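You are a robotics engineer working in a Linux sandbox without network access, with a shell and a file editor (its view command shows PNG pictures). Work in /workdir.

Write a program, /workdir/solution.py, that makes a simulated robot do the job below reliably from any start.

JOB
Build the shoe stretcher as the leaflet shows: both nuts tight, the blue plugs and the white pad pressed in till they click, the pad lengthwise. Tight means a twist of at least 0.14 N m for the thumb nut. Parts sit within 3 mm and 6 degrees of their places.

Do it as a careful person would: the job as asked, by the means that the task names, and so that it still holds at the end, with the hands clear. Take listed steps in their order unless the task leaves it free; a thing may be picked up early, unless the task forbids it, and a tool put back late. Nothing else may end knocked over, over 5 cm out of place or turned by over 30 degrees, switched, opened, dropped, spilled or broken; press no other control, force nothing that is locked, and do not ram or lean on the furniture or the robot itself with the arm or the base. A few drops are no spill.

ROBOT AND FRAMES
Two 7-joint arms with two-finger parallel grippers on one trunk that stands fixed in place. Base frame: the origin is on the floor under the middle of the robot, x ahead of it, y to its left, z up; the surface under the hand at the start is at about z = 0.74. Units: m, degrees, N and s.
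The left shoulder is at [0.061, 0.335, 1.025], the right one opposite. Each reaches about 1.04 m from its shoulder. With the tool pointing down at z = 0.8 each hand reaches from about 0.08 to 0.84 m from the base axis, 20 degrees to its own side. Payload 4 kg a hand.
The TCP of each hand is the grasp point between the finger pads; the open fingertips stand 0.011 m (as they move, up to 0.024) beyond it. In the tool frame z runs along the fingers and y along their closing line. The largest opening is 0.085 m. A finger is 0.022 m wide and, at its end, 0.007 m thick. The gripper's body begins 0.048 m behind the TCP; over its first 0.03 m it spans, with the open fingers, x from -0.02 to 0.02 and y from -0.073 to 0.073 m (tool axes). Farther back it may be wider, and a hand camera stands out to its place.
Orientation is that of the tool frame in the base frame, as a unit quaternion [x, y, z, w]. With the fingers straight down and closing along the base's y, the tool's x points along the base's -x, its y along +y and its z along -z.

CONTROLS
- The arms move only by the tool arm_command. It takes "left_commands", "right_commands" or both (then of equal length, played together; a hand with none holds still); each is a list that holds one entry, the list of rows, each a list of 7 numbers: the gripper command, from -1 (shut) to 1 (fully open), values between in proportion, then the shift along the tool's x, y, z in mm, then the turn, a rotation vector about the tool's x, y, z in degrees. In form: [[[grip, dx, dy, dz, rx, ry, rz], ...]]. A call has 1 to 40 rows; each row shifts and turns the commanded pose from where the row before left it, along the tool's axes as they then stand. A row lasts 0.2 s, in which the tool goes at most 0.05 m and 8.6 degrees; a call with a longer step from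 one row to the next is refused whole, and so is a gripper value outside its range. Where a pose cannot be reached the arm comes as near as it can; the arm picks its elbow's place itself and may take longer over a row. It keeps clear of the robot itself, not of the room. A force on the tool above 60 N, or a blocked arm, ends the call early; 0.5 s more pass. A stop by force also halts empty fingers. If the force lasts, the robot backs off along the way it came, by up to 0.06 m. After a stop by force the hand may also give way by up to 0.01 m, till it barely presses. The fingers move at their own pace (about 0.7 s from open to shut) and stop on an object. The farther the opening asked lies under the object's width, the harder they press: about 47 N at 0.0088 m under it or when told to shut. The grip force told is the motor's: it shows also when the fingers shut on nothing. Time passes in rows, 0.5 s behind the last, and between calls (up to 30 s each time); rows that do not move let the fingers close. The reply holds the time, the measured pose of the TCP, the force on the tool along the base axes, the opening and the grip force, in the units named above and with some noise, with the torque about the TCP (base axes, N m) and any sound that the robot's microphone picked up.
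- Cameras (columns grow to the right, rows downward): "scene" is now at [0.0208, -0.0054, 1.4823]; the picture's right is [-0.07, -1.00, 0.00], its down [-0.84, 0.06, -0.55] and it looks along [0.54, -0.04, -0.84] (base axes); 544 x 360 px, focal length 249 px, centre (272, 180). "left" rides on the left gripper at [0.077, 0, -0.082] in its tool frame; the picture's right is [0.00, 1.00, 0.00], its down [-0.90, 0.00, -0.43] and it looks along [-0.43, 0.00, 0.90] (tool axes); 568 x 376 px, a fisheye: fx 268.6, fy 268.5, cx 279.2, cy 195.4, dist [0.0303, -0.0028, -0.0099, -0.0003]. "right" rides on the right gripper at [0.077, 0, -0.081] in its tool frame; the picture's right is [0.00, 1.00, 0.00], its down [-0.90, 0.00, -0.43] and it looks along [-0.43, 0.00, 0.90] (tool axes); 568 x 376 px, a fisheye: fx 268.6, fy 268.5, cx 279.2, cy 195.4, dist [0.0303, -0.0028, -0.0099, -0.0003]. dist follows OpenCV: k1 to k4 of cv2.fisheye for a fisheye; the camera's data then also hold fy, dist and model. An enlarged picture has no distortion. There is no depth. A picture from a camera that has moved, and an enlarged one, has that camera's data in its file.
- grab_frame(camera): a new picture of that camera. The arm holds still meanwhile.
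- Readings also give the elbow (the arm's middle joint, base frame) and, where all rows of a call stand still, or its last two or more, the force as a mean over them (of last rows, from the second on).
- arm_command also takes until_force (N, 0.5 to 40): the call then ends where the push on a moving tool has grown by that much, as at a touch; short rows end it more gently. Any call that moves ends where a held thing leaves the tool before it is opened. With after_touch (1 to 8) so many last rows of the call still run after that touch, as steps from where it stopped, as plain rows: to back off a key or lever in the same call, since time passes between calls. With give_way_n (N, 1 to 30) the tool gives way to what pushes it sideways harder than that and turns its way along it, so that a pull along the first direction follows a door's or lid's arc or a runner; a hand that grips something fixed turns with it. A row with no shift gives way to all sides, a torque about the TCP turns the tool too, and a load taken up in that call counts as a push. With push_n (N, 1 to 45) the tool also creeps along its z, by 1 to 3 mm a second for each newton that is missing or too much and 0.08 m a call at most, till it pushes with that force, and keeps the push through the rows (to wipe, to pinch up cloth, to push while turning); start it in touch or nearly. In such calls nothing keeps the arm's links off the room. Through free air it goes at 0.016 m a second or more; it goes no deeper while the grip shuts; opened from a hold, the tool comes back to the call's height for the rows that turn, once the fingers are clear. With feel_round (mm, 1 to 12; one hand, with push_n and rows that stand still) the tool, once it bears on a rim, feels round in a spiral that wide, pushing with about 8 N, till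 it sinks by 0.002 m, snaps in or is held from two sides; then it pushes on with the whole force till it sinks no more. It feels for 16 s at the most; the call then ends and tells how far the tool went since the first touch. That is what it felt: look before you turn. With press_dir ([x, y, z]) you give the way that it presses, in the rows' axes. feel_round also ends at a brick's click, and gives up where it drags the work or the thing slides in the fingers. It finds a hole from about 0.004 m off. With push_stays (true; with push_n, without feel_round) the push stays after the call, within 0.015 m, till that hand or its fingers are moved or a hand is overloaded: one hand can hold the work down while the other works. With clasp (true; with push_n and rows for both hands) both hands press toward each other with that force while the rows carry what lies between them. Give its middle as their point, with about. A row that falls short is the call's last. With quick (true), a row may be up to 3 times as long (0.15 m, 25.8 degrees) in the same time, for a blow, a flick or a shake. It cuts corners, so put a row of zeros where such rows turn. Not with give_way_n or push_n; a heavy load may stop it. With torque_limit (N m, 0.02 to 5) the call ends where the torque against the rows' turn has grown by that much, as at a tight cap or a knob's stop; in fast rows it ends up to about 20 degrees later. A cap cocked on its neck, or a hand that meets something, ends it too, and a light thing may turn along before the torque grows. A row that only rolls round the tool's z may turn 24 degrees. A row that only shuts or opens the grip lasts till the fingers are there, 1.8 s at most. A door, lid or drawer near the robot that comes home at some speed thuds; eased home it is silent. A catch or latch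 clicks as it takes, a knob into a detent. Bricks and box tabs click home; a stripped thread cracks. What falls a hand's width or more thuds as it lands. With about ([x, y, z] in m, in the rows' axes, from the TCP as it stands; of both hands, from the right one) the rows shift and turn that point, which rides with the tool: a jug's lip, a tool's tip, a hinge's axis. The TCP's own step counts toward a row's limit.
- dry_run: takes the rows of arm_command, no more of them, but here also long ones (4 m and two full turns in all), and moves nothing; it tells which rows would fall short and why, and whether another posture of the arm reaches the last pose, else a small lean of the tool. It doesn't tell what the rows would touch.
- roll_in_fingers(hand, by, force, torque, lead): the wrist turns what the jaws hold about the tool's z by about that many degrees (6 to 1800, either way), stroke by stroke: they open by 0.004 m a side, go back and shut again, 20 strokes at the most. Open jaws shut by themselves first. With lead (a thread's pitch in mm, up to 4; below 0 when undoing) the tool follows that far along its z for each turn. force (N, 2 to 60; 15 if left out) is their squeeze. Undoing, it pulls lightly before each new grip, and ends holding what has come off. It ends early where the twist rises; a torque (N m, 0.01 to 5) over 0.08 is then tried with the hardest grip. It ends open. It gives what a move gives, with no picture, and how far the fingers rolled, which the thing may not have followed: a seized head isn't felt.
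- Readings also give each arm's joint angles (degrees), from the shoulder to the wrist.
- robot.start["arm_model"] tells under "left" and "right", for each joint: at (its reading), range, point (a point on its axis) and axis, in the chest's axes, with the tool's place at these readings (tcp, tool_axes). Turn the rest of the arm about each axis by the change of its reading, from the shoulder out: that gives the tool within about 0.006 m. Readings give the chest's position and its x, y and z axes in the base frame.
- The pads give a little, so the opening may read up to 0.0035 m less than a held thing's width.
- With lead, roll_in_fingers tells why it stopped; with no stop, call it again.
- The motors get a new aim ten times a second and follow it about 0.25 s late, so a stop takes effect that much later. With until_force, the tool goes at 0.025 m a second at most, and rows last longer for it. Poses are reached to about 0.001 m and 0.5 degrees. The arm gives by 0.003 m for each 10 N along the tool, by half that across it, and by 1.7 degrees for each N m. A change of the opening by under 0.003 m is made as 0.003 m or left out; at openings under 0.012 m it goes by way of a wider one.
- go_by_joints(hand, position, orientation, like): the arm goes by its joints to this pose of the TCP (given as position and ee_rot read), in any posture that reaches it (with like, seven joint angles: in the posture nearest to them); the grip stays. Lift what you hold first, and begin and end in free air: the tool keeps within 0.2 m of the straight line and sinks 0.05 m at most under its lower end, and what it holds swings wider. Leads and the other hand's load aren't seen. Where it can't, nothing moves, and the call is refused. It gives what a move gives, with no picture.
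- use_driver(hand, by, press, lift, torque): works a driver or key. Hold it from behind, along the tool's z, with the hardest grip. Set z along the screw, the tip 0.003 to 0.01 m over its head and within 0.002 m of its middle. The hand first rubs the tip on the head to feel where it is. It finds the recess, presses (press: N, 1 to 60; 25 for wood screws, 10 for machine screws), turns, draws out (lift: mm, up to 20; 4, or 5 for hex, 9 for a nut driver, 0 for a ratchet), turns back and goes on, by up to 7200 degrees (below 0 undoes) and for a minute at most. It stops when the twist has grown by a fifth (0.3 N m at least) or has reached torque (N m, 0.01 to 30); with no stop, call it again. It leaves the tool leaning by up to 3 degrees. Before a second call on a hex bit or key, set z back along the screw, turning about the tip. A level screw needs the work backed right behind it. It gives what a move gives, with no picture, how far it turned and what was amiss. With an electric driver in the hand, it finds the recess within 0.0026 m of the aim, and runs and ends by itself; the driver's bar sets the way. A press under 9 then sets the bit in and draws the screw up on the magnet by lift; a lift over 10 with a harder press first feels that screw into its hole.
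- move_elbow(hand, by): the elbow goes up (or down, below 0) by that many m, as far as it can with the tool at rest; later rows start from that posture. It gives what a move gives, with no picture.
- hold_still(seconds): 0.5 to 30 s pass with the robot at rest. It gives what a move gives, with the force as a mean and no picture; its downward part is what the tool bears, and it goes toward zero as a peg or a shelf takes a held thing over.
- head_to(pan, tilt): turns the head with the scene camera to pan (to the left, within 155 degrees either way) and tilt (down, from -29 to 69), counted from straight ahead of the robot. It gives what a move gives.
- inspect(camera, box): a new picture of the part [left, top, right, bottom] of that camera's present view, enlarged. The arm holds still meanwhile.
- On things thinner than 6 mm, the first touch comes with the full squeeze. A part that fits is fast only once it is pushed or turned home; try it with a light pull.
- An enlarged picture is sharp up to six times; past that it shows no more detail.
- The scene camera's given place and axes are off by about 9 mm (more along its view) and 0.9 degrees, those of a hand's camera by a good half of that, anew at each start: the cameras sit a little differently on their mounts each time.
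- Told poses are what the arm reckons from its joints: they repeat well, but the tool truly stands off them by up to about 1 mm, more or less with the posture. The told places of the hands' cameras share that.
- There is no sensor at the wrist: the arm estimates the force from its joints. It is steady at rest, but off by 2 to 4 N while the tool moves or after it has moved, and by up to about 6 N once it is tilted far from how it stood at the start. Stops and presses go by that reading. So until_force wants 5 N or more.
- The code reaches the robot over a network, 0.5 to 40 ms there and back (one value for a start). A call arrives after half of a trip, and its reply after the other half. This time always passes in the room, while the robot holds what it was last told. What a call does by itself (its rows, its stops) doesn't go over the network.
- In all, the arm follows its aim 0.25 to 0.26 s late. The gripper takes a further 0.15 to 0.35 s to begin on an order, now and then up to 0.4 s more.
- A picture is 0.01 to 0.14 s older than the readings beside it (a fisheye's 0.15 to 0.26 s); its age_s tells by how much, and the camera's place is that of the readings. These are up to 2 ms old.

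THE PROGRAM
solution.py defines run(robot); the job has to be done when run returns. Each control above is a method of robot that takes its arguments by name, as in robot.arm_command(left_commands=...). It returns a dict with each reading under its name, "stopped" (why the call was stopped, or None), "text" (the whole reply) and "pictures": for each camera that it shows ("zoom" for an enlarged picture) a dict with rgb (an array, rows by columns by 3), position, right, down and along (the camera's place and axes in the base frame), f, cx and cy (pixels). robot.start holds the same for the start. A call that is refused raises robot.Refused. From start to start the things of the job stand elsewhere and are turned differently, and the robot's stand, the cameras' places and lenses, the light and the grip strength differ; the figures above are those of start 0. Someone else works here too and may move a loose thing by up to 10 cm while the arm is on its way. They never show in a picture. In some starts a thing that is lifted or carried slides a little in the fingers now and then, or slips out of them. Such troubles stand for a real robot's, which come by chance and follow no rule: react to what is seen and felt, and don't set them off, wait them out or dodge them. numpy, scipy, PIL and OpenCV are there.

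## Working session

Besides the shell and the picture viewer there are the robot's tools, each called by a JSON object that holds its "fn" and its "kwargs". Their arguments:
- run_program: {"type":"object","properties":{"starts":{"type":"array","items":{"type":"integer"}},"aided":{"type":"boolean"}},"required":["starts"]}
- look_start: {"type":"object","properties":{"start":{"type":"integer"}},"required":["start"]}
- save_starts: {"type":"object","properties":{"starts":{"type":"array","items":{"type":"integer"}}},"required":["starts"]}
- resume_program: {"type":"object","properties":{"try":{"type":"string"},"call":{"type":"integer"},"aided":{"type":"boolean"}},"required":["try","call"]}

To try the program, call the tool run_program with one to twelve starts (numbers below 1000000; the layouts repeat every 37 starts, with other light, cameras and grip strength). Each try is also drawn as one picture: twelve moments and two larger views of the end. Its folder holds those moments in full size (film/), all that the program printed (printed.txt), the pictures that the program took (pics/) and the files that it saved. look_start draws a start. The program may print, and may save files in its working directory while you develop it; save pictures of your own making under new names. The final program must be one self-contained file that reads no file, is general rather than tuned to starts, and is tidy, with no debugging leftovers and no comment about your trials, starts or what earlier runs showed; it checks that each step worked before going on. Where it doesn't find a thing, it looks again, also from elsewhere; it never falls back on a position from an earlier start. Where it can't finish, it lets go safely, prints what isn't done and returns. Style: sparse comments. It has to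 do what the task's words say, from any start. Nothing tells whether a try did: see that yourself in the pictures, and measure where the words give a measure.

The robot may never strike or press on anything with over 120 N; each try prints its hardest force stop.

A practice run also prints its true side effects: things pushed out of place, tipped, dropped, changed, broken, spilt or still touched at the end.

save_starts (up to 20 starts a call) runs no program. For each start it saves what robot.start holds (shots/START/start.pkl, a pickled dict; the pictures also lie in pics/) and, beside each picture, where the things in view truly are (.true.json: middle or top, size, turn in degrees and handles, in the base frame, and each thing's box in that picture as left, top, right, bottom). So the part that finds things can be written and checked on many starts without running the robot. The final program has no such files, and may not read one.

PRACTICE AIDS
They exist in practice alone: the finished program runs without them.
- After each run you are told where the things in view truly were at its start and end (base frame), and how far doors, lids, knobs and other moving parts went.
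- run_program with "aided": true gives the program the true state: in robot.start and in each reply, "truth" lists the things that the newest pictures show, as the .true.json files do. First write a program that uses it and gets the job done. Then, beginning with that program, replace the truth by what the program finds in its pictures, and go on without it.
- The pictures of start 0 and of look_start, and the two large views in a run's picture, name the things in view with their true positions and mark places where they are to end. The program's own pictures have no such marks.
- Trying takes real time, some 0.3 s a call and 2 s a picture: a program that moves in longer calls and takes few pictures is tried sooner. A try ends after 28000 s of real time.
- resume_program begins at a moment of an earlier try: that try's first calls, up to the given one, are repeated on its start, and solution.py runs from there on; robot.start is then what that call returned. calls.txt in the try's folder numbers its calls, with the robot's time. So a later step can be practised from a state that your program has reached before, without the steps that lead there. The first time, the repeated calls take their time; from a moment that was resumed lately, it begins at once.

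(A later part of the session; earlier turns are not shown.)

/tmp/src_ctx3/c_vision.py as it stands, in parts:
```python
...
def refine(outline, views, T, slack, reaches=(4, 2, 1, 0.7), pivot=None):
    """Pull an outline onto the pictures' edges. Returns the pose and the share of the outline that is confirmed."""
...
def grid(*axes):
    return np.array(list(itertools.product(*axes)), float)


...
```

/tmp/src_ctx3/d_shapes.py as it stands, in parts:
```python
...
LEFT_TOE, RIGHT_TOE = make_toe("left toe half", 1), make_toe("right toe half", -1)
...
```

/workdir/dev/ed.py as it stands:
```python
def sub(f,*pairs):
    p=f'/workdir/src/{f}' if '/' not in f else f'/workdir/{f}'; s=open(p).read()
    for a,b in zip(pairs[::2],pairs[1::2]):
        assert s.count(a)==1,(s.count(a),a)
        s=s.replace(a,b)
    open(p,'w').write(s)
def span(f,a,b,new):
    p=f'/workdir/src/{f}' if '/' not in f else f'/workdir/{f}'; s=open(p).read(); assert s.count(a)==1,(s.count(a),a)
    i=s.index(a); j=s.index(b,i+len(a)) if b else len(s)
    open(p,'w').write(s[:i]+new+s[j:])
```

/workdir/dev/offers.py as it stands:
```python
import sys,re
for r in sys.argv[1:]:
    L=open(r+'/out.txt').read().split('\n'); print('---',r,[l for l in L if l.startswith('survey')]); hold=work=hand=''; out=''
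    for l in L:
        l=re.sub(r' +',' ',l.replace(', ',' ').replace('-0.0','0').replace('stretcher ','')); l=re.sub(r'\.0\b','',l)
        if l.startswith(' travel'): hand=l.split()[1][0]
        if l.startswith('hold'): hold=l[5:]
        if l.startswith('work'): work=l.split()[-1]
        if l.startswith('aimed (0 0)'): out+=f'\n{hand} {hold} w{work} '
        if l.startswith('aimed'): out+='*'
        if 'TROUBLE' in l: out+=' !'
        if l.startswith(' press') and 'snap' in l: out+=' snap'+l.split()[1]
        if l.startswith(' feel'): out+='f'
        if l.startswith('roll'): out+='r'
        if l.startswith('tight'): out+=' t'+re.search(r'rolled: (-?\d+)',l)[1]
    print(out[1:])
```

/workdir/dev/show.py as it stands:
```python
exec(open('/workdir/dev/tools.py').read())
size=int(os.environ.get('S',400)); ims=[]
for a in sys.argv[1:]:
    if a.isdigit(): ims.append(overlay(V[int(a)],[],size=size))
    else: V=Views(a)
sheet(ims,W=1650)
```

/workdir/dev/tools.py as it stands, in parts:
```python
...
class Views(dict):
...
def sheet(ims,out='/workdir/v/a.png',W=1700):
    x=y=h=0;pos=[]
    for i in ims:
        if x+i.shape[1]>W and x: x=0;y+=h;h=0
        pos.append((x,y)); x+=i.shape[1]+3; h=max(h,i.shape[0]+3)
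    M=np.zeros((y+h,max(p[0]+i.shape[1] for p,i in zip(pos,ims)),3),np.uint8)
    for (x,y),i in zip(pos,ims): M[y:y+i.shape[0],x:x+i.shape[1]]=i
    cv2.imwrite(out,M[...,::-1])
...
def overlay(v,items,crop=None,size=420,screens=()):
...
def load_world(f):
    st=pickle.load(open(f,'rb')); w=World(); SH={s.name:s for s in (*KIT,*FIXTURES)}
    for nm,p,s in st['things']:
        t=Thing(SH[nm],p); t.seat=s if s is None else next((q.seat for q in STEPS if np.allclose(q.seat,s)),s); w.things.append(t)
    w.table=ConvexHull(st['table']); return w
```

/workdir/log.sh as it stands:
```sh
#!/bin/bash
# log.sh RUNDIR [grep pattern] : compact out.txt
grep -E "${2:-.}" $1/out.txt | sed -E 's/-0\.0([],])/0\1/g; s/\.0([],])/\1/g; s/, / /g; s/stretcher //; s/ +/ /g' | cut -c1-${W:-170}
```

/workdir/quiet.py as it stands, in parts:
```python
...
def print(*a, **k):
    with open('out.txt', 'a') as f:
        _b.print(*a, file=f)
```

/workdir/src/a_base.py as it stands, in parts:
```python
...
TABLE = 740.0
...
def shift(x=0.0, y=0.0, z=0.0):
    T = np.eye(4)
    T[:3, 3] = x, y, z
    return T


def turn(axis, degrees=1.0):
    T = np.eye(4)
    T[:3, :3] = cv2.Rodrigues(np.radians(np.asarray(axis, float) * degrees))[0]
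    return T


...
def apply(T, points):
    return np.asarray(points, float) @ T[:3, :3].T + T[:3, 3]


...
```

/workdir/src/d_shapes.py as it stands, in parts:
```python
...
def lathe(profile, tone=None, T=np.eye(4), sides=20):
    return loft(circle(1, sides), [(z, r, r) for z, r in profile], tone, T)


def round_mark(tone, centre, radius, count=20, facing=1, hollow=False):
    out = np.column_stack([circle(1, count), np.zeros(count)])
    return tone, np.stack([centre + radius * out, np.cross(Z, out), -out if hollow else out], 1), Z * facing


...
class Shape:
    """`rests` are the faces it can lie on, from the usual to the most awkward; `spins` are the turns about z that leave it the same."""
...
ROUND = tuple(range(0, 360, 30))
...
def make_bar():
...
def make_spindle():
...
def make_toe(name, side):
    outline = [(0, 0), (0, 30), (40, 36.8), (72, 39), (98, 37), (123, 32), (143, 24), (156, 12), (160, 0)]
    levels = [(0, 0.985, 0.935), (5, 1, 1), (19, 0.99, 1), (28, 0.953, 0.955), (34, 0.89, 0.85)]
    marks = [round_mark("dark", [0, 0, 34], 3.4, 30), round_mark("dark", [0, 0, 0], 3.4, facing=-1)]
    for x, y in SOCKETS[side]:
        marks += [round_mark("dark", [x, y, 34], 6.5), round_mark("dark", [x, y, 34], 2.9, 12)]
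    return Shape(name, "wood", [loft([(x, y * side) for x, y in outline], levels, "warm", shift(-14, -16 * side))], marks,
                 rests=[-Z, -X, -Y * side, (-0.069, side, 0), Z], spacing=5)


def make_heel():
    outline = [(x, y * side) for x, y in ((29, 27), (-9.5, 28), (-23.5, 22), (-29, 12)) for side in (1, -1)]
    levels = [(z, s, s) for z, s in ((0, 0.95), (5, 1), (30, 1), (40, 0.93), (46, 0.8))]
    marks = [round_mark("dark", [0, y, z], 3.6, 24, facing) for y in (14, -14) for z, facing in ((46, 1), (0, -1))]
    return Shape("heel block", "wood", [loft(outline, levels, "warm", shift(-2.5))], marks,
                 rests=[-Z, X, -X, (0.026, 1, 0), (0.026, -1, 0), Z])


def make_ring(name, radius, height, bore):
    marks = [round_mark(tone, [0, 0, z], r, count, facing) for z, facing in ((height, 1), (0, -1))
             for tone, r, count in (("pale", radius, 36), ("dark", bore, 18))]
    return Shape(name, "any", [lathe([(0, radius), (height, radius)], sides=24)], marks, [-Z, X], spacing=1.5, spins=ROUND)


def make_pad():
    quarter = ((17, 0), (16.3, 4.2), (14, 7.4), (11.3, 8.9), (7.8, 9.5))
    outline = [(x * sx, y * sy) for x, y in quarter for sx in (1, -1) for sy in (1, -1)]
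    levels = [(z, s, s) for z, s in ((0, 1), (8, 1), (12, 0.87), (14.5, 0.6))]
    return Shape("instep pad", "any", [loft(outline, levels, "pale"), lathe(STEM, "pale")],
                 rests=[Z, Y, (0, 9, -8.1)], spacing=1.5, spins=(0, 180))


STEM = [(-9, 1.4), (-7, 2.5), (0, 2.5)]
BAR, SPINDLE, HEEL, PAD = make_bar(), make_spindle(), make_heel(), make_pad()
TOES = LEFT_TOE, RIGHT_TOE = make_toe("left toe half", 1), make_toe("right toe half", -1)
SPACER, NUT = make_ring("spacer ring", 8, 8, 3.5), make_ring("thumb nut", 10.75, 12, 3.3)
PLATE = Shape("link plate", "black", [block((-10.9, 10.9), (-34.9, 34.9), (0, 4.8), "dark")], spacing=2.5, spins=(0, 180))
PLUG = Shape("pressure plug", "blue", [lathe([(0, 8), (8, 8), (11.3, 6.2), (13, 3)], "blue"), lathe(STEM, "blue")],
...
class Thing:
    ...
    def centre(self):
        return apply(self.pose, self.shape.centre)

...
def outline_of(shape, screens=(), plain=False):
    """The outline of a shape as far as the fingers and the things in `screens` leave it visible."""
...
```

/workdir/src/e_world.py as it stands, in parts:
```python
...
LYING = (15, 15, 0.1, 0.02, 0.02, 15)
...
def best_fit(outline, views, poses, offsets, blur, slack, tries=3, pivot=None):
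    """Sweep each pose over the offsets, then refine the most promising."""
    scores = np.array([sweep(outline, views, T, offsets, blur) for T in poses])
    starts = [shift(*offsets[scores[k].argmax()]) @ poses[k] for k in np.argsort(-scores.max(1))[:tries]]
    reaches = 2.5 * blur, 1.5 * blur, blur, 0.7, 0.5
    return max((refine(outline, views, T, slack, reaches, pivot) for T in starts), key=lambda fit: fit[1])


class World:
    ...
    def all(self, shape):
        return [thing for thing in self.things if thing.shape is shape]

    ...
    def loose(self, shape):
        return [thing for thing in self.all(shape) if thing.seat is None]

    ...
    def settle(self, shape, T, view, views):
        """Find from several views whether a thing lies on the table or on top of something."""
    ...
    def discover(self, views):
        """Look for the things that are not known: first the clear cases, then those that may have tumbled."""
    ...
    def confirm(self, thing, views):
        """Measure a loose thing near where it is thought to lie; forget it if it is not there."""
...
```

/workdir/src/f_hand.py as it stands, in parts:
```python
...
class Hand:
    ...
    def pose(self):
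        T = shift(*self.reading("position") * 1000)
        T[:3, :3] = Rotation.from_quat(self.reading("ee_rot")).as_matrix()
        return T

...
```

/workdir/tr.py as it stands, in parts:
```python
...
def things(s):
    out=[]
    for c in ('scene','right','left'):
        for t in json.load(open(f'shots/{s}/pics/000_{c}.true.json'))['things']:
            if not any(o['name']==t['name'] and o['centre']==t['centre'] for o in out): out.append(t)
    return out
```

```bash
cd /workdir && cat tr.py; for r in 1 2 4 7; do echo "--- $r"; W=150 ./log.sh runs/033_start$r 'TROUBLE|>>|^pick|== checkpoint' | grep -v snap | cut -c1-130 | head -70; done
```

```text
import json
def things(s):
    out=[]
    for c in ('scene','right','left'):
        for t in json.load(open(f'shots/{s}/pics/000_{c}.true.json'))['things']:
            if not any(o['name']==t['name'] and o['centre']==t['centre'] for o in out): out.append(t)
    return out
--- 1
== checkpoint survey call 30 94s
pick left bar [ 455.93 -161.6 771.08] lean 0.0 False 14 [0.3 0.1 -0.1 0.2 -0.1 -0.2] None
== checkpoint 0 call 44 132s
pick left spindle [665.39 152.52 759.94] lean 0.0 True 14 [-0.1 -0.1 0 0.2 0 0] None
== checkpoint 1 call 63 170s
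pick left heel block [763.98 142.83 763. ] lean 10.0 False 14 [-0.1 -0.2 0.9 0 0 -0.1] None
pick left heel block [569.3 150.14 763.06] lean 0.0 True 14 [0.4 0.5 -0.2 0.1 -0.1 0.4] None
== checkpoint 2 call 93 230s
pick right left toe half [ 696.78 -171.55 757.06] lean 0.0 True 14 [-0.5 -0.7 -0.3 0.2 0 0.1] None
== checkpoint 3 call 119 301s
pick right right toe half [ 596.29 -192.16 757.04] lean 0.0 True 14 [-0.9 -0.1 0.5 0.3 0.1 0] None
== checkpoint 4 call 143 372s
pick left spacer ring [501.64 269.16 744.02] lean 0.0 True 14 [0.3 0.2 0.4 -0.2 -0.3 0] None
== checkpoint 5 call 166 445s
pick left spacer ring [636.39 586.61 744.02] lean 0.0 True 14 [-0.3 -0.1 0 -0.1 -0.1 -0.1] None
== checkpoint 6 call 196 532s
pick left link plate [790.58 329.09 742.43] lean 10.0 False 14 [-0.2 0.5 0.1 0 -0.1 -0.1] None
pick left link plate [631.17 361.35 742.39] lean 0.0 True 14 [-0.6 0.1 1.1 0 -0.2 0] None
== checkpoint 7 call 228 594s
pick left thumb nut [711.2 250.27 746. ] lean 0.0 True 14 [0 0.4 -0.1 0.1 0.1 0.2] None
== checkpoint 8 call 259 1022s
pick left thumb nut [463.99 449.68 746. ] lean 0.0 True 14 [0.2 -0.2 0.2 0.1 -0.1 0.1] None
== checkpoint 9 call 291 1505s
pick left pressure plug [569.13 -22.07 748.01] lean 0.0 True 14 [0 0.2 -0.9 0.2 -0.1 0.2] None
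== checkpoint 10 call 323 1604s
pick right pressure plug [ 816.89 -310.71 748. ] lean 15.0 True 14 [0.5 0.1 0.2 0.4 -0.3 0.1] None
== checkpoint 11 call 353 1691s
pick right pressure plug [ 889.35 -306.64 748. ] lean 40.0 False 14 [0 0.5 0.4 0.1 0 0.1] None
pick right pressure plug [ 660.41 -210.05 748. ] lean 0.0 True 14 [-0.5 -0.7 0.6 0 0.1 0.2] None
== checkpoint 12 call 395 1808s
pick right instep pad [ 773.29 -166.97 751.78] lean 10.0 True 14 [0.6 0.2 0.4 0.1 0.1 0.1] None
!! TROUBLE 1 the right arm was stopped on its way 414
!! TROUBLE 2 there is no place for the instep pad 417
!! TROUBLE 3 there is no place for the instep pad 420
!! TROUBLE 4 there is no place for the instep pad 423
!! TROUBLE 5 there is no place for the instep pad 426
!! TROUBLE 6 there is no place for the instep pad 429
!! TROUBLE 7 there is no place for the instep pad 432
!! TROUBLE 8 there is no place for the instep pad 435
--- 2
== checkpoint survey call 30 58s
pick right bar [460.14 119.91 771.29] lean 0.0 False 14 [-0.4 0.1 -0.2 -0.2 -0.3 -0.4] None
== checkpoint 0 call 44 88s
pick left spindle [665.64 53.64 759.95] lean 0.0 True 14 [-0.4 -0.2 0.4 -0.1 0.1 -0.1] None
== checkpoint 1 call 65 125s
pick left heel block [824.85 313.43 763. ] lean 20.0 False 14 [0.5 -0.8 0.2 0.1 -0.1 0] None
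pick left heel block [659.84 420.15 763.01] lean 0.0 True 14 [-0.2 0 0.2 0.2 0.1 0.1] None
== checkpoint 2 call 95 187s
pick right left toe half [ 796.38 -204.74 757.12] lean 10.0 True 14 [0.2 0.2 0 0.2 -0.2 0.3] None
!! TROUBLE 1 the place for the left toe half is out of reach 158
pick left left toe half [568.58 -83.84 757.06] lean 0.0 True 14 [0.2 0 0.2 -0.1 0.1 -0.1] None
== checkpoint 3 call 211 435s
pick right right toe half [ 653.53 -268.75 757.07] lean 0.0 True 14 [0.2 0.2 -0.3 -0.2 0.1 0] None
== checkpoint 4 call 236 505s
pick left spacer ring [518.76 372.16 744. ] lean 0.0 True 14 [0.1 -0.4 0.1 -0.3 0 -0.2] None
== checkpoint 5 call 275 594s
pick left spacer ring [724.56 117.74 743.99] lean 0.0 True 14 [0.1 0.6 -0.4 0 0.3 -0.3] None
== checkpoint 6 call 296 645s
pick left link plate [648.26 285.98 742.39] lean 0.0 True 14 [0.1 0.4 0.2 -0.1 -0.3 -0.1] None
== checkpoint 7 call 345 746s
!! TROUBLE 1 the thumb nut is not where it was 347
pick left thumb nut [821.72 211.29 746. ] lean 20.0 False 14 [0 -0.2 0.1 -0.4 0.1 0] None
!! TROUBLE 2 the thumb nut slipped out of the fingers 360
pick left thumb nut [697.65 225.16 746. ] lean 0.0 True 14 [0.4 -0.3 0 0 -0.1 0] None
!! TROUBLE 3 the thumb nut does not run down 393
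!! TROUBLE 4 the thumb nut does not run down 411
!! TROUBLE 5 the thumb nut does not run down 425
!! TROUBLE 6 the thumb nut does not run down 436
!! TROUBLE 7 the thumb nut does not run down 447
!! TROUBLE 8 the thumb nut does not run down 462
--- 4
== checkpoint survey call 30 71s
pick left bar [404.52 9.64 771.18] lean 0.0 False 14 [-0.1 -0.5 0.1 0.1 -0.1 0.1] None
== checkpoint 0 call 44 105s
pick left spindle [615.66 49.6 759.98] lean 0.0 True 14 [0.5 0.8 -0.1 -0.1 0.2 -0.1] None
== checkpoint 1 call 63 138s
!! TROUBLE 1 the heel block is not where it was 66
pick left heel block [715. 68.72 763.05] lean 5.0 True 14 [-0.1 0.3 0.7 0.1 0 0] None
== checkpoint 2 call 121 296s
pick right left toe half [ 680.32 -275.19 757.08] lean 0.0 True 9 [0 -0.2 -0.8 0.4 -0.2 0.1] None
!! TROUBLE 1 the left toe half hangs on its pins 146
pick right left toe half [438.5 -14.72 765.2 ] lean 5.0 True 14 [-0.8 -0.6 0 -0.1 0.1 -0.2] None
== checkpoint 3 call 172 429s
pick right right toe half [ 608.55 -224.04 757.05] lean 0.0 True 14 [-0.5 0.2 -0.1 0.2 -0.1 -0.3] None
== checkpoint 4 call 196 497s
pick left spacer ring [694.25 150.21 744.02] lean 0.0 True 14 [0.1 -0.2 -0.2 0 0 -0.1] None
== checkpoint 5 call 228 586s
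pick left spacer ring [737.78 177.51 744.01] lean 0.0 True 14 [-0.9 -0.1 -0.1 0.1 0 -0.4] None
== checkpoint 6 call 256 655s
pick left link plate [813.24 194.88 742.37] lean 20.0 False 14 [0.7 1 0.3 0 -0.1 -0.1] None
pick left link plate [568.57 238.85 742.42] lean 0.0 True 14 [-0.6 -0.4 -0.8 -0.2 -0.1 0.1] None
== checkpoint 7 call 289 720s
pick left thumb nut [588.21 332.74 746.01] lean 0.0 True 14 [0.1 -0.1 -0.2 0.3 0.2 0] None
== checkpoint 8 call 329 1234s
pick left thumb nut [434.93 313.99 746.01] lean 0.0 True 14 [0.2 -0.3 0 -0.1 -0.1 0.1] None
== checkpoint 9 call 368 1724s
!! TROUBLE 1 the pressure plug is not where it was 371
pick right pressure plug [ 452.79 -222.17 748. ] lean 0.0 True 14 [0.3 -0.3 0.1 -0.1 -0.4 0.1] None
!! TROUBLE 2 the left hand has no free way 387
pick left pressure plug [507.96 88.81 748. ] lean 0.0 True 14 [0.5 -0.8 -0.1 -0.1 -0.3 0.3] None
== checkpoint 10 call 425 1871s
pick right pressure plug [ 767.88 -331.99 747.99] lean 0.0 True 14 [0.4 1 -1 -0.1 -0.1 0.1] None
== checkpoint 11 call 457 1973s
pick right pressure plug [ 832.67 -425.27 748. ] lean 15.0 True 14 [0.3 -0.3 0.3 0.1 -0.1 0] None
== checkpoint 12 call 491 2089s
pick right instep pad [ 703.69 -117.01 757.13] lean 0.0 True 14 [-0.3 0.2 0.2 0.3 0.2 -0.2] None
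--- 7
== checkpoint survey call 30 66s
pick left bar [453.02 22.41 771.06] lean 0.0 False 14 [-0.1 0.1 0.4 0.2 0.3 0.1] None
== checkpoint 0 call 44 98s
pick left spindle [615.13 1.31 759.98] lean 0.0 True 14 [0.4 -0.2 -0.3 -0.2 -0.1 0.2] None
== checkpoint 1 call 63 136s
pick left heel block [524.56 275.72 763.05] lean 0.0 True 14 [-0.1 -0.2 -0.2 0 0 0.1] None
== checkpoint 2 call 82 180s
pick right left toe half [ 728.92 -330.17 757.09] lean 0.0 True 14 [-0.9 -0.2 -0.5 0.2 0 0.1] None
== checkpoint 3 call 108 254s
pick right right toe half [ 611.41 -295.14 757.07] lean 0.0 True 14 [-0.6 -0.2 -0.4 0.2 0.1 0] None
 >> right arm_command heard: thud [525. -75. 851.] 231.2
!! TROUBLE 1 the right toe half slipped out of the fingers 115
!! TROUBLE 2 the right toe half is not where it was 124
!! TROUBLE 3 the right toe half was not found 149
!! TROUBLE 4 the right toe half is not where it was 172
!! TROUBLE 5 the left hand has no free way 178
!! TROUBLE 6 the left hand has no free way 178
!! TROUBLE 7 the left hand has no free way 178
!! TROUBLE 8 the left hand has no free way 178
```

```bash
cd /workdir && ls runs/033_start1 | head -30; sed -n '405,418p' runs/033_start1/calls.txt | cut -c1-260; ./log.sh runs/033_start1 | grep -A12 'pick right instep'; echo; ./log.sh runs/033_start2 | sed -n '/pick right left toe/,/TROUBLE/p' | head -80
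```

```text
calls.txt
ck_0.pkl
ck_1.pkl
ck_10.pkl
ck_11.pkl
ck_12.pkl
ck_2.pkl
ck_3.pkl
ck_4.pkl
ck_5.pkl
ck_6.pkl
ck_7.pkl
ck_8.pkl
ck_9.pkl
ck_survey.pkl
film
film.png
out.txt
pics
printed.txt
solution.py
views.pkl
405 1264.3 s inspect
406 1271.8 s arm_command
407 1273.7 s arm_command
408 1273.7 s inspect
409 1274.9 s arm_command
410 1277.1 s arm_command
411 1278.4 s arm_command
412 1279.7 s arm_command
413 1281.6 s arm_command
414 1283.3 s arm_command
415 1284.6 s arm_command
416 1285.8 s arm_command
417 1286.7 s arm_command
418 1287.9 s arm_command
pick right instep pad [ 773.29 -166.97 751.78] lean 10.0 True 14 [0.6 0.2 0.4 0.1 0.1 0.1] None
 travel right [-0.2 0.8 0.7 0.2 0 -0.2] [ -37. 86. -55. 114. -104. 36. -69.] [ -7. 65. -10. 115. -112. 81. -86.]
hold instep pad 87 kept [-0.2 -0.1 0.1 0 0 1.5] 0.93 slid [-3.8 0.6 -0.3 -0.1 15.6 0.7] 0.8
 travel left [-0.6 0 -1 0.2 -0.1 0] [ -6. 88. -24. 34. -54. 104. 118.] [ -9. 89. -34. 34. -45. 102. 116.]
pass 88 [ 1.3 -1.3 -0.9] 0.96 [0.4 0.9 0. ] [-0.4 -0.9 -0. ]
both 33.9 19.5 [-2.8 -0.8 -1. ] [-0.1 0.4 -0.1 -0.2 -0.2 -0.4]
!! TROUBLE 1 the right arm was stopped on its way 414
!! TROUBLE 2 there is no place for the instep pad 417
!! TROUBLE 3 there is no place for the instep pad 420
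!! TROUBLE 4 there is no place for the instep pad 423
!! TROUBLE 5 there is no place for the instep pad 426
!! TROUBLE 6 there is no place for the instep pad 429
!! TROUBLE 7 there is no place for the instep pad 432

pick right left toe half [ 796.38 -204.74 757.12] lean 10.0 True 14 [0.2 0.2 0 0.2 -0.2 0.3] None
 travel right [0.7 1.1 0.2 -0.2 0 -0.3] [ 29. 40. -13. 84. 10. 57. 46.] [ 28. 40. -15. 85. 11. 57. 44.]
hold left toe half 29 kept [0.6 1.6 0 0 0 -1.2] 0.41 slid [-0.5 0.6 1.9 0 -4.8 0.8] 0.44
work 30 [0.3 -3.7 0 0 0 -0.1] 1.0
aimed (0 0) [-0.2 -0.2 60.1] [ 0.4 0.4 -0. ] [-0.5 -0.9 -0.1] 
spiral [-0.4 0.8 56.5] [ 0.5 0.6 -0. ] [0. 2.3 2.4] 
 sinks -0.9 [ 2.2 -1.3 3.3]
hold left toe half 31 kept [1.5 0 0 0 0 1] 0.27 slid [0 0.1 0.4 0.1 7.2 0.5] 0.69
 travel right [0.7 0.6 -0.2 -0.1 0.3 -0.4] [ 34. 42. -10. 79. 13. 65. 41.] [ 32. 42. -14. 80. 16. 65. 39.]
hold left toe half 32 kept [-1.1 0.7 0 0 0 1] 0.55 slid [-0.4 0.2 0.7 0.1 -0.2 0.5] 0.68
work 33 [-0.7 0.1 0 0 0 -0.1] 0.98
aimed (1.3 0) [ 0.5 -0.3 60.2] [ 0.3 -0.2 -0.2] [0. 0.5 0.8] 
spiral [ 0.5 -0.1 56.4] [ 0.2 0.4 -0.3] [-1.8 -0.6 1.1] 
 sinks -0.9 [-0.8 -1.5 0.5]
hold left toe half 34 kept [0.8 -0.3 0 0 0 0.1] 0.27 slid [0.1 -0.7 1 0.1 10.7 -0.2] 0.82
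 travel right [0 -0.3 0.2 0.2 0.1 0.3] [41. 47. -6. 70. 18. 76. 38.] [ 38. 47. -13. 70. 22. 78. 35.]
hold left toe half 35 kept [-0.1 0 0 0 0 0.1] 0.79 slid [0 -0.1 0 0.1 0.2 0] 0.79
work 36 [0 0 0 0 0 0] 0.99
aimed (-1.3 0) [-0.4 -0.1 60.1] [ 0.3 0. -0.3] [ 0.1 0.3 -2. ] 
spiral [-0. 0.1 56.1] [ 0.2 0.2 -0.2] [2.4 1.4 1.5] 
 sinks -1.8 [ 2.7 -1.5 -2.3]
hold left toe half 37 kept [0.8 -0.1 0 0 0 -0.3] 0.32 slid [-2.7 -0.5 3 -0.1 4.6 1] 0.82
 travel right [0.3 -0.1 -0.1 0.3 0.2 0.2] [44. 50. -6. 64. 19. 83. 38.] [ 41. 51. -13. 65. 24. 84. 35.]
hold left toe half 38 kept [0.1 0 0 0 0 0] 0.83 slid [0.2 0.1 -0.1 0.1 0.1 -0.2] 0.85
work 39 [-1.5 -0.1 0 0 0 -0.2] 0.85
aimed (2.6 0) [ 0.2 0.3 60.2] [ 0.1 -0.3 0.1] [ 0.7 1.5 -1.9] 
spiral [-0.4 0.1 56.4] [ 0. -0. 0.1] [2.2 0.7 1.7] 
 sinks 0.2 [ 0.8 -2.8 3.3]
hold left toe half 40 kept [0.1 0 0 0 0 0] 0.32 slid [-0.6 -0.4 -0.1 0 8.2 0.1] 0.8
 travel right [0 0.1 0.1 0.3 0.3 0] [48. 56. -3. 56. 22. 93. 37.] [49. 56. 0. 56. 20. 92. 38.]
hold left toe half 41 kept [-0.2 -0.2 0 0 0.1 0.2] 0.81 slid [0.2 -0.2 -0.1 0 0.3 0.1] 0.81
work 42 [0 0 0 0 0 0.1] 0.8
aimed (-2.6 0) [ 0.2 0.1 60. ] [ 0.3 -0.1 0.1] [ 0.3 0.1 -1.1] 
spiral [-0. 0.3 56.4] [0.2 0. 0.1] [ 0.1 0.3 -0.2] 
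 sinks 0.7 [ 2.3 -2.2 4.5]
hold left toe half 43 kept [-0.9 0.1 0 0 0 0.3] 0.14 slid [9.1 -0.2 8.3 0.3 18.2 -1.6] 0.75
!! TROUBLE 1 the place for the left toe half is out of reach 158
```

```bash
cd /workdir && python3 dev/offers.py runs/033_start{1,2,4,7} | sed -E 's/ slid \[[^]]*\]//' | cut -c1-120
```

```text
--- runs/033_start1 ['survey; missing [] [False, False]']
l spindle 19 kept [-1.1 0 0 0 0 0.5] 0.91 1 w0.94 *
l heel block 25 kept [0.4 0 0 0 0 0.3] 0.91 0.91 w0.95 *
r left toe half 29 kept [0.4 0.2 0 0 -0.1 0.1] 0.96 0.96 w0.96 *
r right toe half 35 kept [0.5 -0.1 0 0 -0.1 -0.1] 0.92 0.93 w1 *
l spacer ring 41 kept [0.3 0 -0.1 0 0 0.2] 0.98 0.98 w0.85 *
l spacer ring 46 kept [0.3 0 0 0 0 -0.1] 0.98 0.98 w0.75 **
l link plate 53 kept [-1.8 0 0.4 0 0 0] 1 1 w0.87 *
l thumb nut 57 kept [0.5 0 -0.1 0 0 0.3] 0.81 0.94 w0.78 *rrr t51 t2
l thumb nut 62 kept [0 -0.1 0.1 0 0 -0.4] 0.81 0.94 w0.92 *rrr t51 t1
r pressure plug 69 kept [0.1 0 0 0 0 0.4] 1 1 w0.88 * snap23
l pressure plug 75 kept [-0.6 0 0.5 0 0 0.2] 0.97 1 w0.94 * snap23
l pressure plug 83 kept [0.1 0 0.2 0 0 -0.1] 0.97 1 w0.96 * snap23 ! ! ! ! ! ! ! !
--- runs/033_start2 ['survey; missing [] [False, False]']
l spindle 19 kept [-1.6 0.1 0 0 0 0.5] 0.6 0.71 w0.97 *
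l heel block 25 kept [0.1 0.1 0 0 0 0] 0.89 0.9 w0.81 *
r left toe half 29 kept [0.6 1.6 0 0 0 -1.2] 0.41 0.44 w1 ***** !
l left toe half 46 kept [-1.7 0.2 0 0 0 0.2] 1 1 w0.99 ***
r right toe half 58 kept [0.6 -0.1 0 0 0 0] 0.95 0.95 w0.98 *
l spacer ring 64 kept [-0.3 0 -0.1 0 0 -0.4] 0.95 0.95 w0.83 ***f
l spacer ring 68 kept [-0.8 0 0.1 0 0 0.2] 0.95 0.96 w0.92 *
l link plate 72 kept [-0.9 0 1.4 0 0.1 0] 1 1 w0.91 ***** ! !
l thumb nut 82 kept [-1 0.1 -0.2 0 0 0.1] 0.62 0.8 w0.86 *rrrr !rrrrr !rrr !rr !rr !rrrr !
--- runs/033_start4 ['survey; missing [] [False, False]']
l spindle 19 kept [1.4 0 0 0 0 0.3] 0.82 0.68 w0.97 * !
l heel block 26 kept [0.6 -1.4 0 0 0 6.3] 0.8 0.58 w0.89 ****ffffff
r left toe half 30 kept [-0.1 0.3 0 0 0 0] 0.93 0.97 w1 * !
r left toe half 36 kept [1.7 -0.1 0 0 0 -0.6] 0.67 0.96 w1 *
r right toe half 42 kept [-0.5 0 0 0 -0.1 -0.4] 0.93 0.93 w0.91 *
l spacer ring 48 kept [0 0 0 0 0 -0.1] 1 1 w0.78 **ff
l spacer ring 52 kept [0 0 0 0 0 -0.2] 1 1 w0.87 **
l link plate 58 kept [0.9 0 0.5 0 0 -0.1] 1 1 w0.88 *
l thumb nut 62 kept [-0.1 0 -0.4 0 0 -0.2] 0.83 0.95 w0.86 **rrrr t44 t1
l thumb nut 67 kept [-0.5 0 0.1 0 0 0] 0.81 0.97 w0.95 **rrr t44 t1 ! !
r pressure plug 80 kept [-0.9 0 0 0 0 0.2] 1 1 w0.87 * snap23
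l pressure plug 86 kept [-0.4 0 -0.3 0 0 -1.1] 1 1 w0.94 * snap30
l pressure plug 92 kept [-0.1 0 -0.7 0 0 -1.2] 1 1 w0.95 * snap30
l instep pad 98 kept [1.8 0.2 -1.6 0 0 5.1] 0.96 0.86 w0.82 * snap32
--- runs/033_start7 ['survey; missing [] [False, False]']
l spindle 19 kept [-0.1 0 0 0 0 0.4] 0.55 0.8 w0.93 *
l heel block 23 kept [-0.2 -0.1 0 0 0 0.4] 0.93 0.93 w0.89 *
r left toe half 27 kept [-0.3 0.2 0 0 -0.1 0.2] 0.99 0.99 w1 * ! ! ! ! ! ! ! !
```

```bash
cd /workdir && grep -E 'confirm (thumb|instep)' runs/033_start{1,2,4}/out.txt | cut -c1-140; grep -E 'confirm right toe' runs/033_start7/out.txt; S=400 python3 dev/show.py runs/033_start2 79 80 runs/033_start7 33 35 37 54 && echo ok
```

```text
runs/033_start1/out.txt:confirm thumb nut 56 [-0.7, -1.4, -0.1, -0.0, -0.0, -0.0] 1.0
runs/033_start1/out.txt:confirm thumb nut 61 [0.1, -1.6, -0.3, -0.0, -0.0, 0.0] 1.0
runs/033_start1/out.txt:confirm instep pad 86 [0.0, -0.0, -0.5, -0.0, -0.0, -1.0] 1.0
runs/033_start2/out.txt:confirm thumb nut 75 [-8.5, 9.7, 0.4, 0.0, 0.0, 0.0] 0.0
runs/033_start2/out.txt:confirm thumb nut 76 [-0.1, -0.5, 0.2, 0.0, -0.0, -0.0] 1.0
runs/033_start2/out.txt:confirm thumb nut 78 [0.8, 0.2, 0.2, 0.0, -0.0, 0.0] 1.0
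runs/033_start2/out.txt:confirm thumb nut 79 [-0.2, 0.9, 0.0, -0.0, -0.0, -0.0] 0.96
runs/033_start2/out.txt:confirm thumb nut 81 [-3.2, -2.1, 0.1, -0.0, -0.0, 0.0] 0.78
runs/033_start4/out.txt:confirm instep pad 23 [-1.2, 0.5, -0.2, 0.0, -0.0, 0.7] 1.0
runs/033_start4/out.txt:confirm thumb nut 24 [0.1, 1.5, 0.1, 0.0, 0.0, 0.0] 0.78
runs/033_start4/out.txt:confirm thumb nut 61 [1.1, -0.0, -0.0, -0.0, -0.0, -0.0] 1.0
runs/033_start4/out.txt:confirm thumb nut 66 [0.7, 0.6, -0.0, 0.0, -0.0, -0.0] 1.0
runs/033_start4/out.txt:confirm instep pad 95 [0.8, 2.0, -0.0, -0.0, -0.0, -2.2] 0.77
confirm right toe half 32 [-0.7, 1.3, -0.1, 0.0, 0.0, -0.3] 0.89
confirm right toe half 35 [-9.0, 2.2, 0.1, 0.0, 0.0, -2.0] 0.31
confirm right toe half 54 [-9.9, 2.0, -0.1, 0.0, -0.0, 2.7] 0.32
ok
```

```bash
cd /workdir && S=400 python3 dev/show.py runs/033_start2 78 81 82 runs/033_start4 95 runs/033_start7 33 35 37 54 && echo ok
```

```text
ok
```

View /workdir/v/a.png

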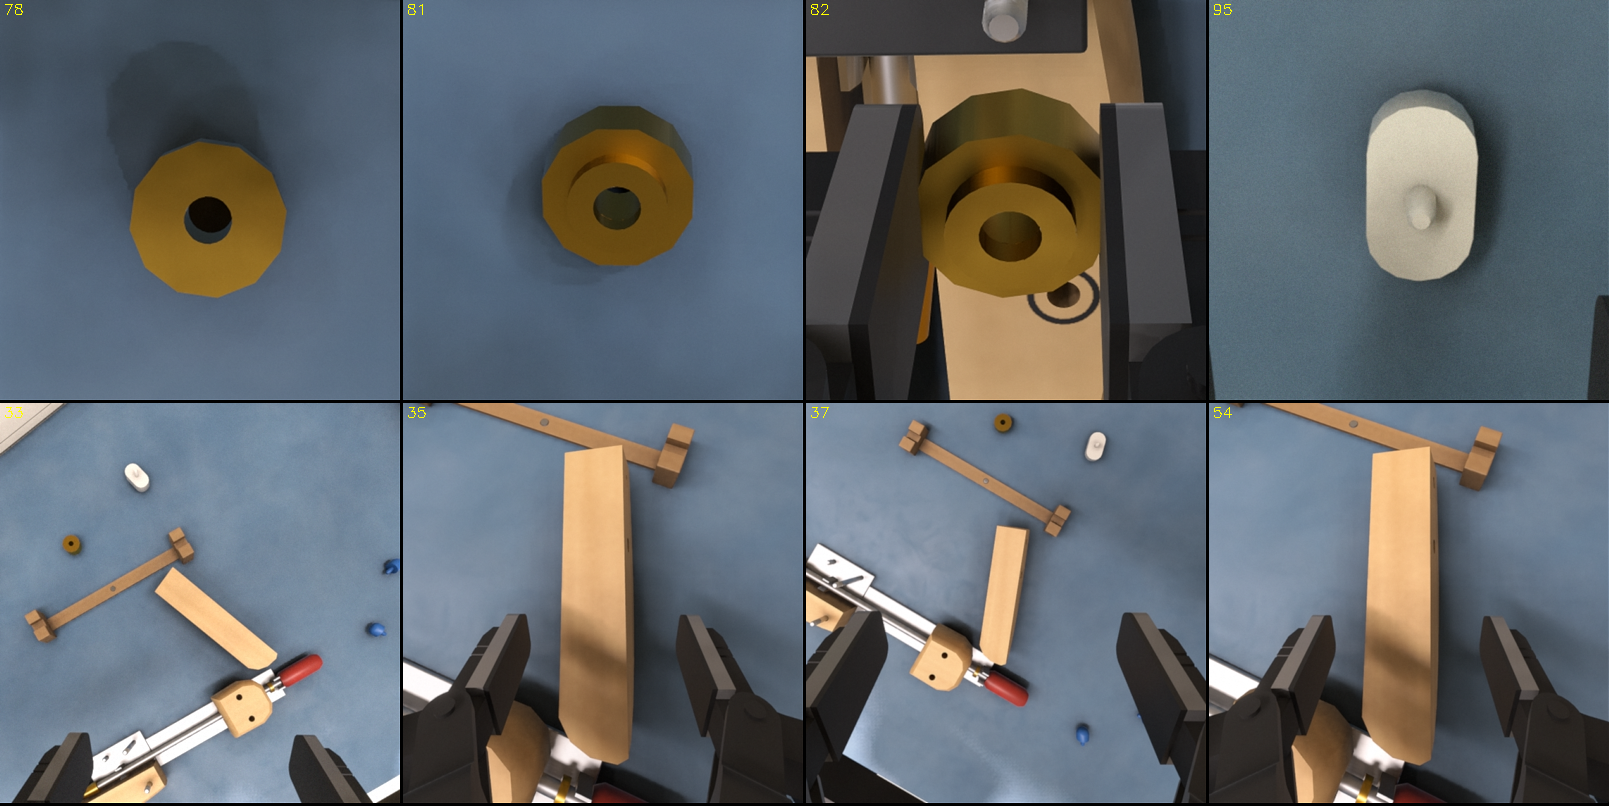

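```bash
cd /workdir && python3 - <<'E'
exec(open('dev/ed.py').read())
sub('d_shapes.py','rests=[-Z, -X, -Y * side, (-0.069, side, 0), Z], spacing=5)','rests=[-Z, -Y * side, (-0.069, side, 0), (0.077, side, 0), Z], spacing=5)')
span('d_shapes.py','def make_ring(','def make_pad(','''def make_spacer():
    marks = [round_mark(tone, [0, 0, z], r, count, facing) for z, facing in ((8, 1), (0, -1))
             for tone, r, count in (("pale", 8, 36), ("dark", 3.5, 18))]
    return Shape("spacer ring", "any", [lathe([(0, 8), (8, 8)], sides=24)], marks, [-Z, X], spacing=1.5, spins=ROUND)


def make_nut():
    marks = [round_mark("pale", [0, 0, 12], 10.75, 36), round_mark("dark", [0, 0, 12], 3.3, 24),
             round_mark("pale", [0, 0, 4], 10.75, 36, -1), round_mark("dark", [0, 0, 0], 3.3, 24, -1)]
    return Shape("thumb nut", "any", [lathe([(4, 10.75), (12, 10.75)], sides=24), lathe([(0, 7), (4, 7)])], marks,
                 [-Z, X, Z], spacing=1.5, spins=ROUND)


''')
sub('d_shapes.py','SPACER, NUT = make_ring("spacer ring", 8, 8, 3.5), make_ring("thumb nut", 10.75, 12, 3.3)\n','',
 'BAR, SPINDLE, HEEL, PAD = make_bar(), make_spindle(), make_heel(), make_pad()','BAR, SPINDLE, HEEL, SPACER, NUT, PAD = make_bar(), make_spindle(), make_heel(), make_spacer(), make_nut(), make_pad()')
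E
cat > dev/t_find.py <<'E'
"""t_find.py RUN CK SHAPE x,y wide1,wide2 close : forget the thing nearest x,y, discover it again and confirm it"""
exec(open('/workdir/dev/tools.py').read())
import time
ims=[]
def dbg(*a): print('  ',*a)
_ex=World.explain
def ex(self,shape,rest,view,*a):
    r=_ex(self,shape,rest,view,*a)
    if r[1]>.2: print('   explain',[k for k,q in enumerate(shape.rests) if q is rest],view.n,apply(r[0],shape.centre).round(),r[0][2,:3].round(2),round(r[1],2))
    return r
if os.environ.get('V'): World.explain=ex
A=sys.argv[1:]
for run,ck,name,xy,wide,close in zip(*[A[k::6] for k in range(6)]):
    run='runs/'+run; V=Views(run); w=load_world(f'{run}/ck_{ck}.pkl'); sh=globals()[name]; t0=time.time()
    old=min(w.loose(sh),key=lambda t:np.linalg.norm(t.centre[:2]-eval(xy))); w.things.remove(old); n=len(w.things)
    views=[V[int(k)] for k in wide.split(',')]; w.discover(views)
    for t in w.things[n:]:
        print(run,t.shape.name,t.centre.round(),t.pose[2,:3].round(2),f'{time.time()-t0:.0f}s'); ims.append(overlay(views[0],[(t.shape,t.pose)],1.5,330))
        if close!='-':
            v=V[int(close)]; t0=time.time(); print('  ->',w.confirm(t,[v]),t.centre.round(),t.pose[2,:3].round(2),f'{time.time()-t0:.0f}s'); ims.append(overlay(v,[(t.shape,t.pose)],1.3,330))
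if ims: sheet(ims)
E
V=1 python3 dev/t_find.py 033_start7 3 RIGHT_TOE 611,-295 33,34 35  033_start2 7 NUT 821,211 79,80 81;  grep -E "confirm instep|confirm.* (2[2-4]|7[0-9]) " runs/033_start4/out.txt | grep pad; python3 - <<'E'
exec(open('/workdir/dev/tools.py').read())
for ck in ('survey',1,2,9,10,12):
    w=load_world(f'/workdir/runs/033_start4/ck_{ck}.pkl'); print(ck,[(t.centre.round(),t.pose[2,:3].round(2)) for t in w.all(PAD)])
E
```

```text
   explain [1] 33 [ 510. -102.  759.] [-0. -1.  0.] 0.63
   explain [2] 33 [507. -99. 760.] [ 0.07  1.   -0.  ] 0.59
   explain [3] 33 [508. -98. 759.] [-0.08  1.   -0.  ] 0.53
   explain [4] 33 [ 511. -104.  757.] [ 0. -0. -1.] 0.36
   explain [1] 34 [ 513. -101.  759.] [-0. -1. -0.] 0.29
   explain [2] 34 [508. -97. 760.] [ 0.07  1.   -0.  ] 0.42
   explain [3] 34 [508. -98. 759.] [-0.08  1.    0.  ] 0.39
   explain [4] 34 [ 482. -107.  757.] [-0.  0. -1.] 0.31
runs/033_start7 right toe half [ 510. -102.  759.] [-0. -1.  0.] 4s
   confirm right toe half 35 [-9.    2.19  0.1   0.    0.   -2.01] 0.31
  -> False [ 510. -102.  759.] [-0. -1.  0.] 0s
   explain [0] 79 [701. 228. 746.] [ 0. -0.  1.] 0.85
runs/033_start2 thumb nut [701. 228. 746.] [ 0. -0.  1.] 0s
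   confirm thumb nut 81 [-3.35 -2.63  0.14  0.    0.    0.05] 0.73
  -> True [697. 225. 746.] [-0. -0.  1.] 0s
confirm instep pad 23 [-1.2, 0.5, -0.2, 0.0, -0.0, 0.7] 1.0
confirm instep pad 95 [0.8, 2.0, -0.0, -0.0, -0.0, -2.2] 0.77
survey [(array([ 704., -119.,  757.]), array([-0.,  0., -1.]))]
1 [(array([ 704., -119.,  757.]), array([-0.,  0., -1.]))]
2 [(array([ 703., -119.,  757.]), array([ 0.,  0., -1.]))]
9 [(array([ 703., -119.,  757.]), array([ 0.,  0., -1.]))]
10 [(array([ 703., -119.,  757.]), array([ 0.,  0., -1.]))]
12 [(array([ 703., -119.,  757.]), array([ 0.,  0., -1.]))]
```

```bash
cd /workdir && python3 - <<'E'
exec(open('/workdir/dev/tools.py').read())
V=Views('runs/033_start7'); w=load_world('runs/033_start7/ck_3.pkl'); w.things.remove(w.all(RIGHT_TOE)[0])
vs=[V[k] for k in (33,34,35,36,37)]
sh=RIGHT_TOE; ims=[]
for k in (2,3):
    rest=sh.rests[k]
    poses=[shift(507,-99,TABLE)@turn(Z,y)@rest for y in range(0,360,3)]
    T,s=best_fit(outline_of(sh),vs,poses,grid(range(-8,9,2),range(-8,9,2),[0]),2,LYING)
    U,s2=refine(outline_of(sh),vs,T,(9,9,3,8,8,8),(5,3,2,1,.7,.5),apply(T,sh.centre))
    print(k,round(s,2),round(s2,2),U[2,:3],apply(U,sh.corners)[:,2].min(),[round(refine(outline_of(sh),[v],U,LYING,(2,1,.5))[1],2) for v in vs])
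ims=[overlay(v,[(sh,U)],1.2,540) for v in vs[:3]]
sheet(ims)
E
```

```text
2 0.45 0.7 [-0.11  0.97 -0.22] 744.1996482006798 [np.float64(0.86), np.float64(0.91), np.float64(0.66), np.float64(1.0), np.float64(0.96)]
3 0.44 0.7 [-0.1   0.97 -0.22] 744.1272910888395 [np.float64(0.84), np.float64(0.91), np.float64(0.68), np.float64(1.0), np.float64(0.99)]
```

View /workdir/v/a.png

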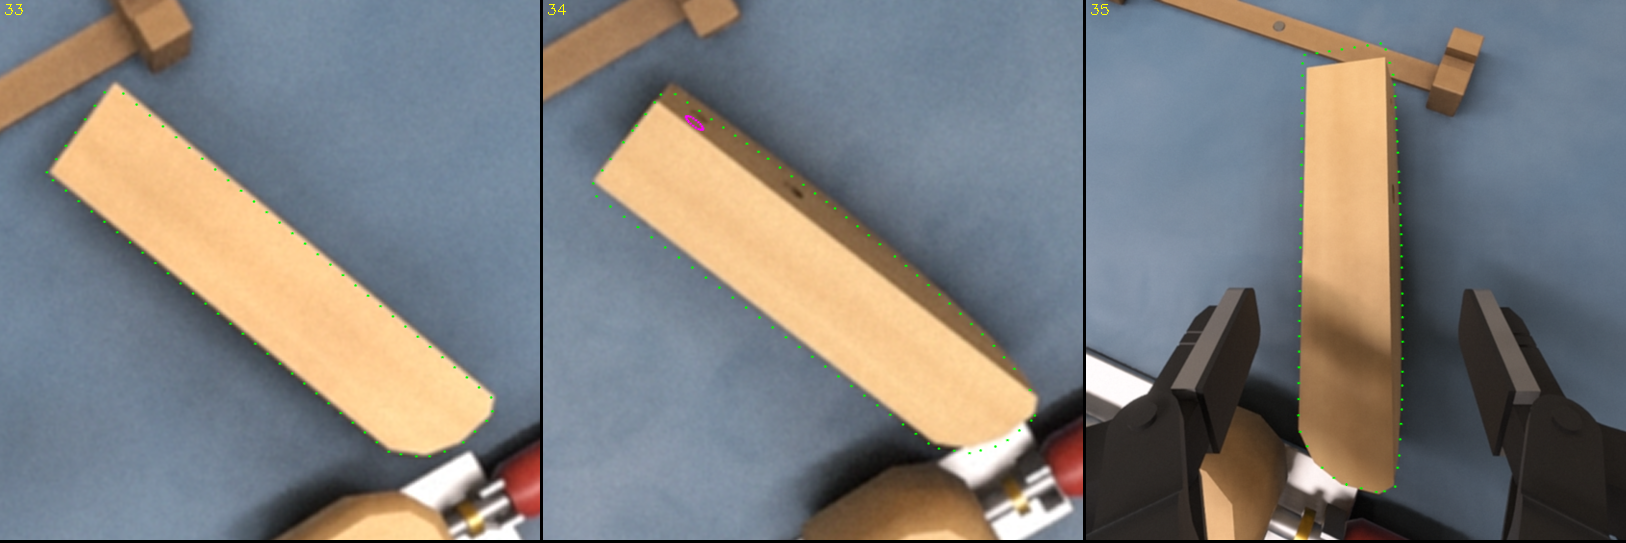

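```bash
cd /workdir
./log.sh runs/033_start7 | tail -12; ./log.sh runs/033_start4 | grep -B8 -A6 'no free way'; ./log.sh runs/033_start4 'height|hold left toe'
```

```text
confirm thumb nut 55 [-1.1 -1.1 0.1 0 0 0] 0.98
confirm pressure plug 55 [-1.9 0.5 -0.3 0 0 1.1] 1.0
searched; missing []
!! TROUBLE 5 the left hand has no free way 178
searched; missing []
!! TROUBLE 6 the left hand has no free way 178
searched; missing []
!! TROUBLE 7 the left hand has no free way 178
searched; missing []
!! TROUBLE 8 the left hand has no free way 178
 travel left [-3.4 0.4 -2.9 -0.3 0.1 0.3] [ 7. 32. 40. 89. -22. 68. 37.] [-30. 29. -19. 87. 10. 65. 9.]
 travel left [0.2 -0.3 -0.1 0.2 0 -0.2] [ 7. 32. 40. 88. -21. 68. 37.] [-30. 29. -19. 87. 10. 65. 9.]
searched; missing []
 travel left [0 -0.4 -2.7 -0.2 0 -0.2] [ -5. 29. 21. 88. -11. 65. 28.] [-30. 29. -19. 87. 10. 65. 9.]
 travel left [0.2 -0.4 -0.6 -0.2 0 -0.2] [ -5. 29. 21. 88. -11. 65. 28.] [-30. 29. -19. 87. 10. 65. 9.]
 travel right [1.1 0.1 -0.8 -0.1 -0.3 -0.4] [ 10. 34. -8. 110. 8. 37. 14.] [ 4. 34. -18. 110. 16. 38. 6.]
confirm pressure plug 74 [1.9 2.6 -0.2 0 0 0.3] 1.0
pick right pressure plug [ 452.79 -222.17 748. ] lean 0.0 True 14 [0.3 -0.3 0.1 -0.1 -0.4 0.1] None
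 travel right [0.5 0.1 0.6 0.1 0.1 0] [ 55. 51. 32. 70. -27. 66. -132.] [ 43. 48. 7. 70. -6. 62. -146.]
hold pressure plug 75 kept [0 0 0 0 0 0] 0.0 slid [-3.9 -0.1 0.2 -0.1 15.7 0.6] 0.69
!! TROUBLE 2 the left hand has no free way 387
 travel right [0.2 -0.3 -0.2 0.3 0.2 0] [ 54. 48. 24. 92. -43. 35. -124.] [ 44. 46. 7. 92. -22. 29. -141.]
hold pressure plug 76 kept [2.2 0 0.2 0 0 -0.6] 0.71 slid [-9 0 5 0 24 0] 0.0
searched; missing []
 travel right [-0.9 -0.1 0.5 0.1 -0.2 -0.3] [-13. 28. 8. 88. -4. 64. 22.] [-30. 29. -19. 87. 10. 65. 9.]
 travel left [3 0.7 -1 0.4 0.1 0.5] [ 22. 43. -12. 90. 11. 48. 81.] [ 21. 42. -15. 92. 13. 48. 79.]
 travel left [0.6 0.3 0.3 0 -0.3 0.1] [ 22. 42. -12. 91. 11. 47. 81.] [ 21. 42. -15. 92. 13. 48. 79.]
height 21 [0 -0.3 -0.1 -0.3 -0.1 0.3] 0.85 2.7 0.81
height 28 [0.1 0.6 -0.2 -0.4 0.1 2] 0.99 1.3 0.99
hold left toe half 30 kept [-0.1 0.3 0 0 0 0] 0.93 slid [-0.7 0.2 0.8 0.1 -0.6 -0.1] 0.97
hold left toe half 32 kept [0 0 0 0 0 0] 0.96 slid [-0.5 -0.1 0.6 0.1 -0.4 0] 1.0
hold left toe half 33 kept [0 0 0 0 0 0] 0.98 slid [-0.5 0 0.6 0.1 -0.4 0] 1.0
height 34 [-0.1 0.1 0.1 -0.2 -0.1 -0.5] 0.79 3.8 1.0
hold left toe half 36 kept [1.7 -0.1 0 0 0 -0.6] 0.67 slid [-3.6 0.2 5.6 -0.2 -3.7 0.1] 0.96
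hold left toe half 38 kept [0 0.1 0 0 0 0] 0.99 slid [0.1 0.1 -0.3 -0.2 0.4 0] 1.0
hold left toe half 39 kept [0 0 0 0 0 0] 0.99 slid [0.2 0.1 -0.4 -0.2 0.5 0.1] 1.0
height 40 [-0.3 0.1 0.2 -0.1 -0.2 0.7] 0.75 5.8 0.85
height 46 [0.1 -0.5 0.1 -0.1 0 -0.8] 0.88 4.0 0.96
height 50 [-0.1 0.2 -0.2 -0.1 0 0] 0.98 5.1 0.64
height 54 [-0.1 0.1 0 0 0 0.1] 0.98 2.1 0.91
height 60 [0.3 -0.2 -0.3 -0.1 0.3 -0.1] 0.97 3.3 0.85
height 64 [0 0 -0.3 0 0 -0.1] 0.99 1.8 0.91
height 69 [0.1 0 0 0 0 -0.1] 0.99 1.9 1.0
height 82 [-0.1 0.3 -0.6 0 0 -0.1] 1.0 2.1 1.0
height 88 [0 -0.1 0 0 0 0] 1.0 1.7 1.0
height 94 [0.1 -0.4 0.5 0.1 0 -0.1] 1.0 2.2 1.0
height 100 [0 0.3 0.2 0.1 0 -5.3] 0.93 3.6 0.78
height 101 [0.6 0.1 1.5 0 0.1 1.2] 0.68 4.1 0.71
```

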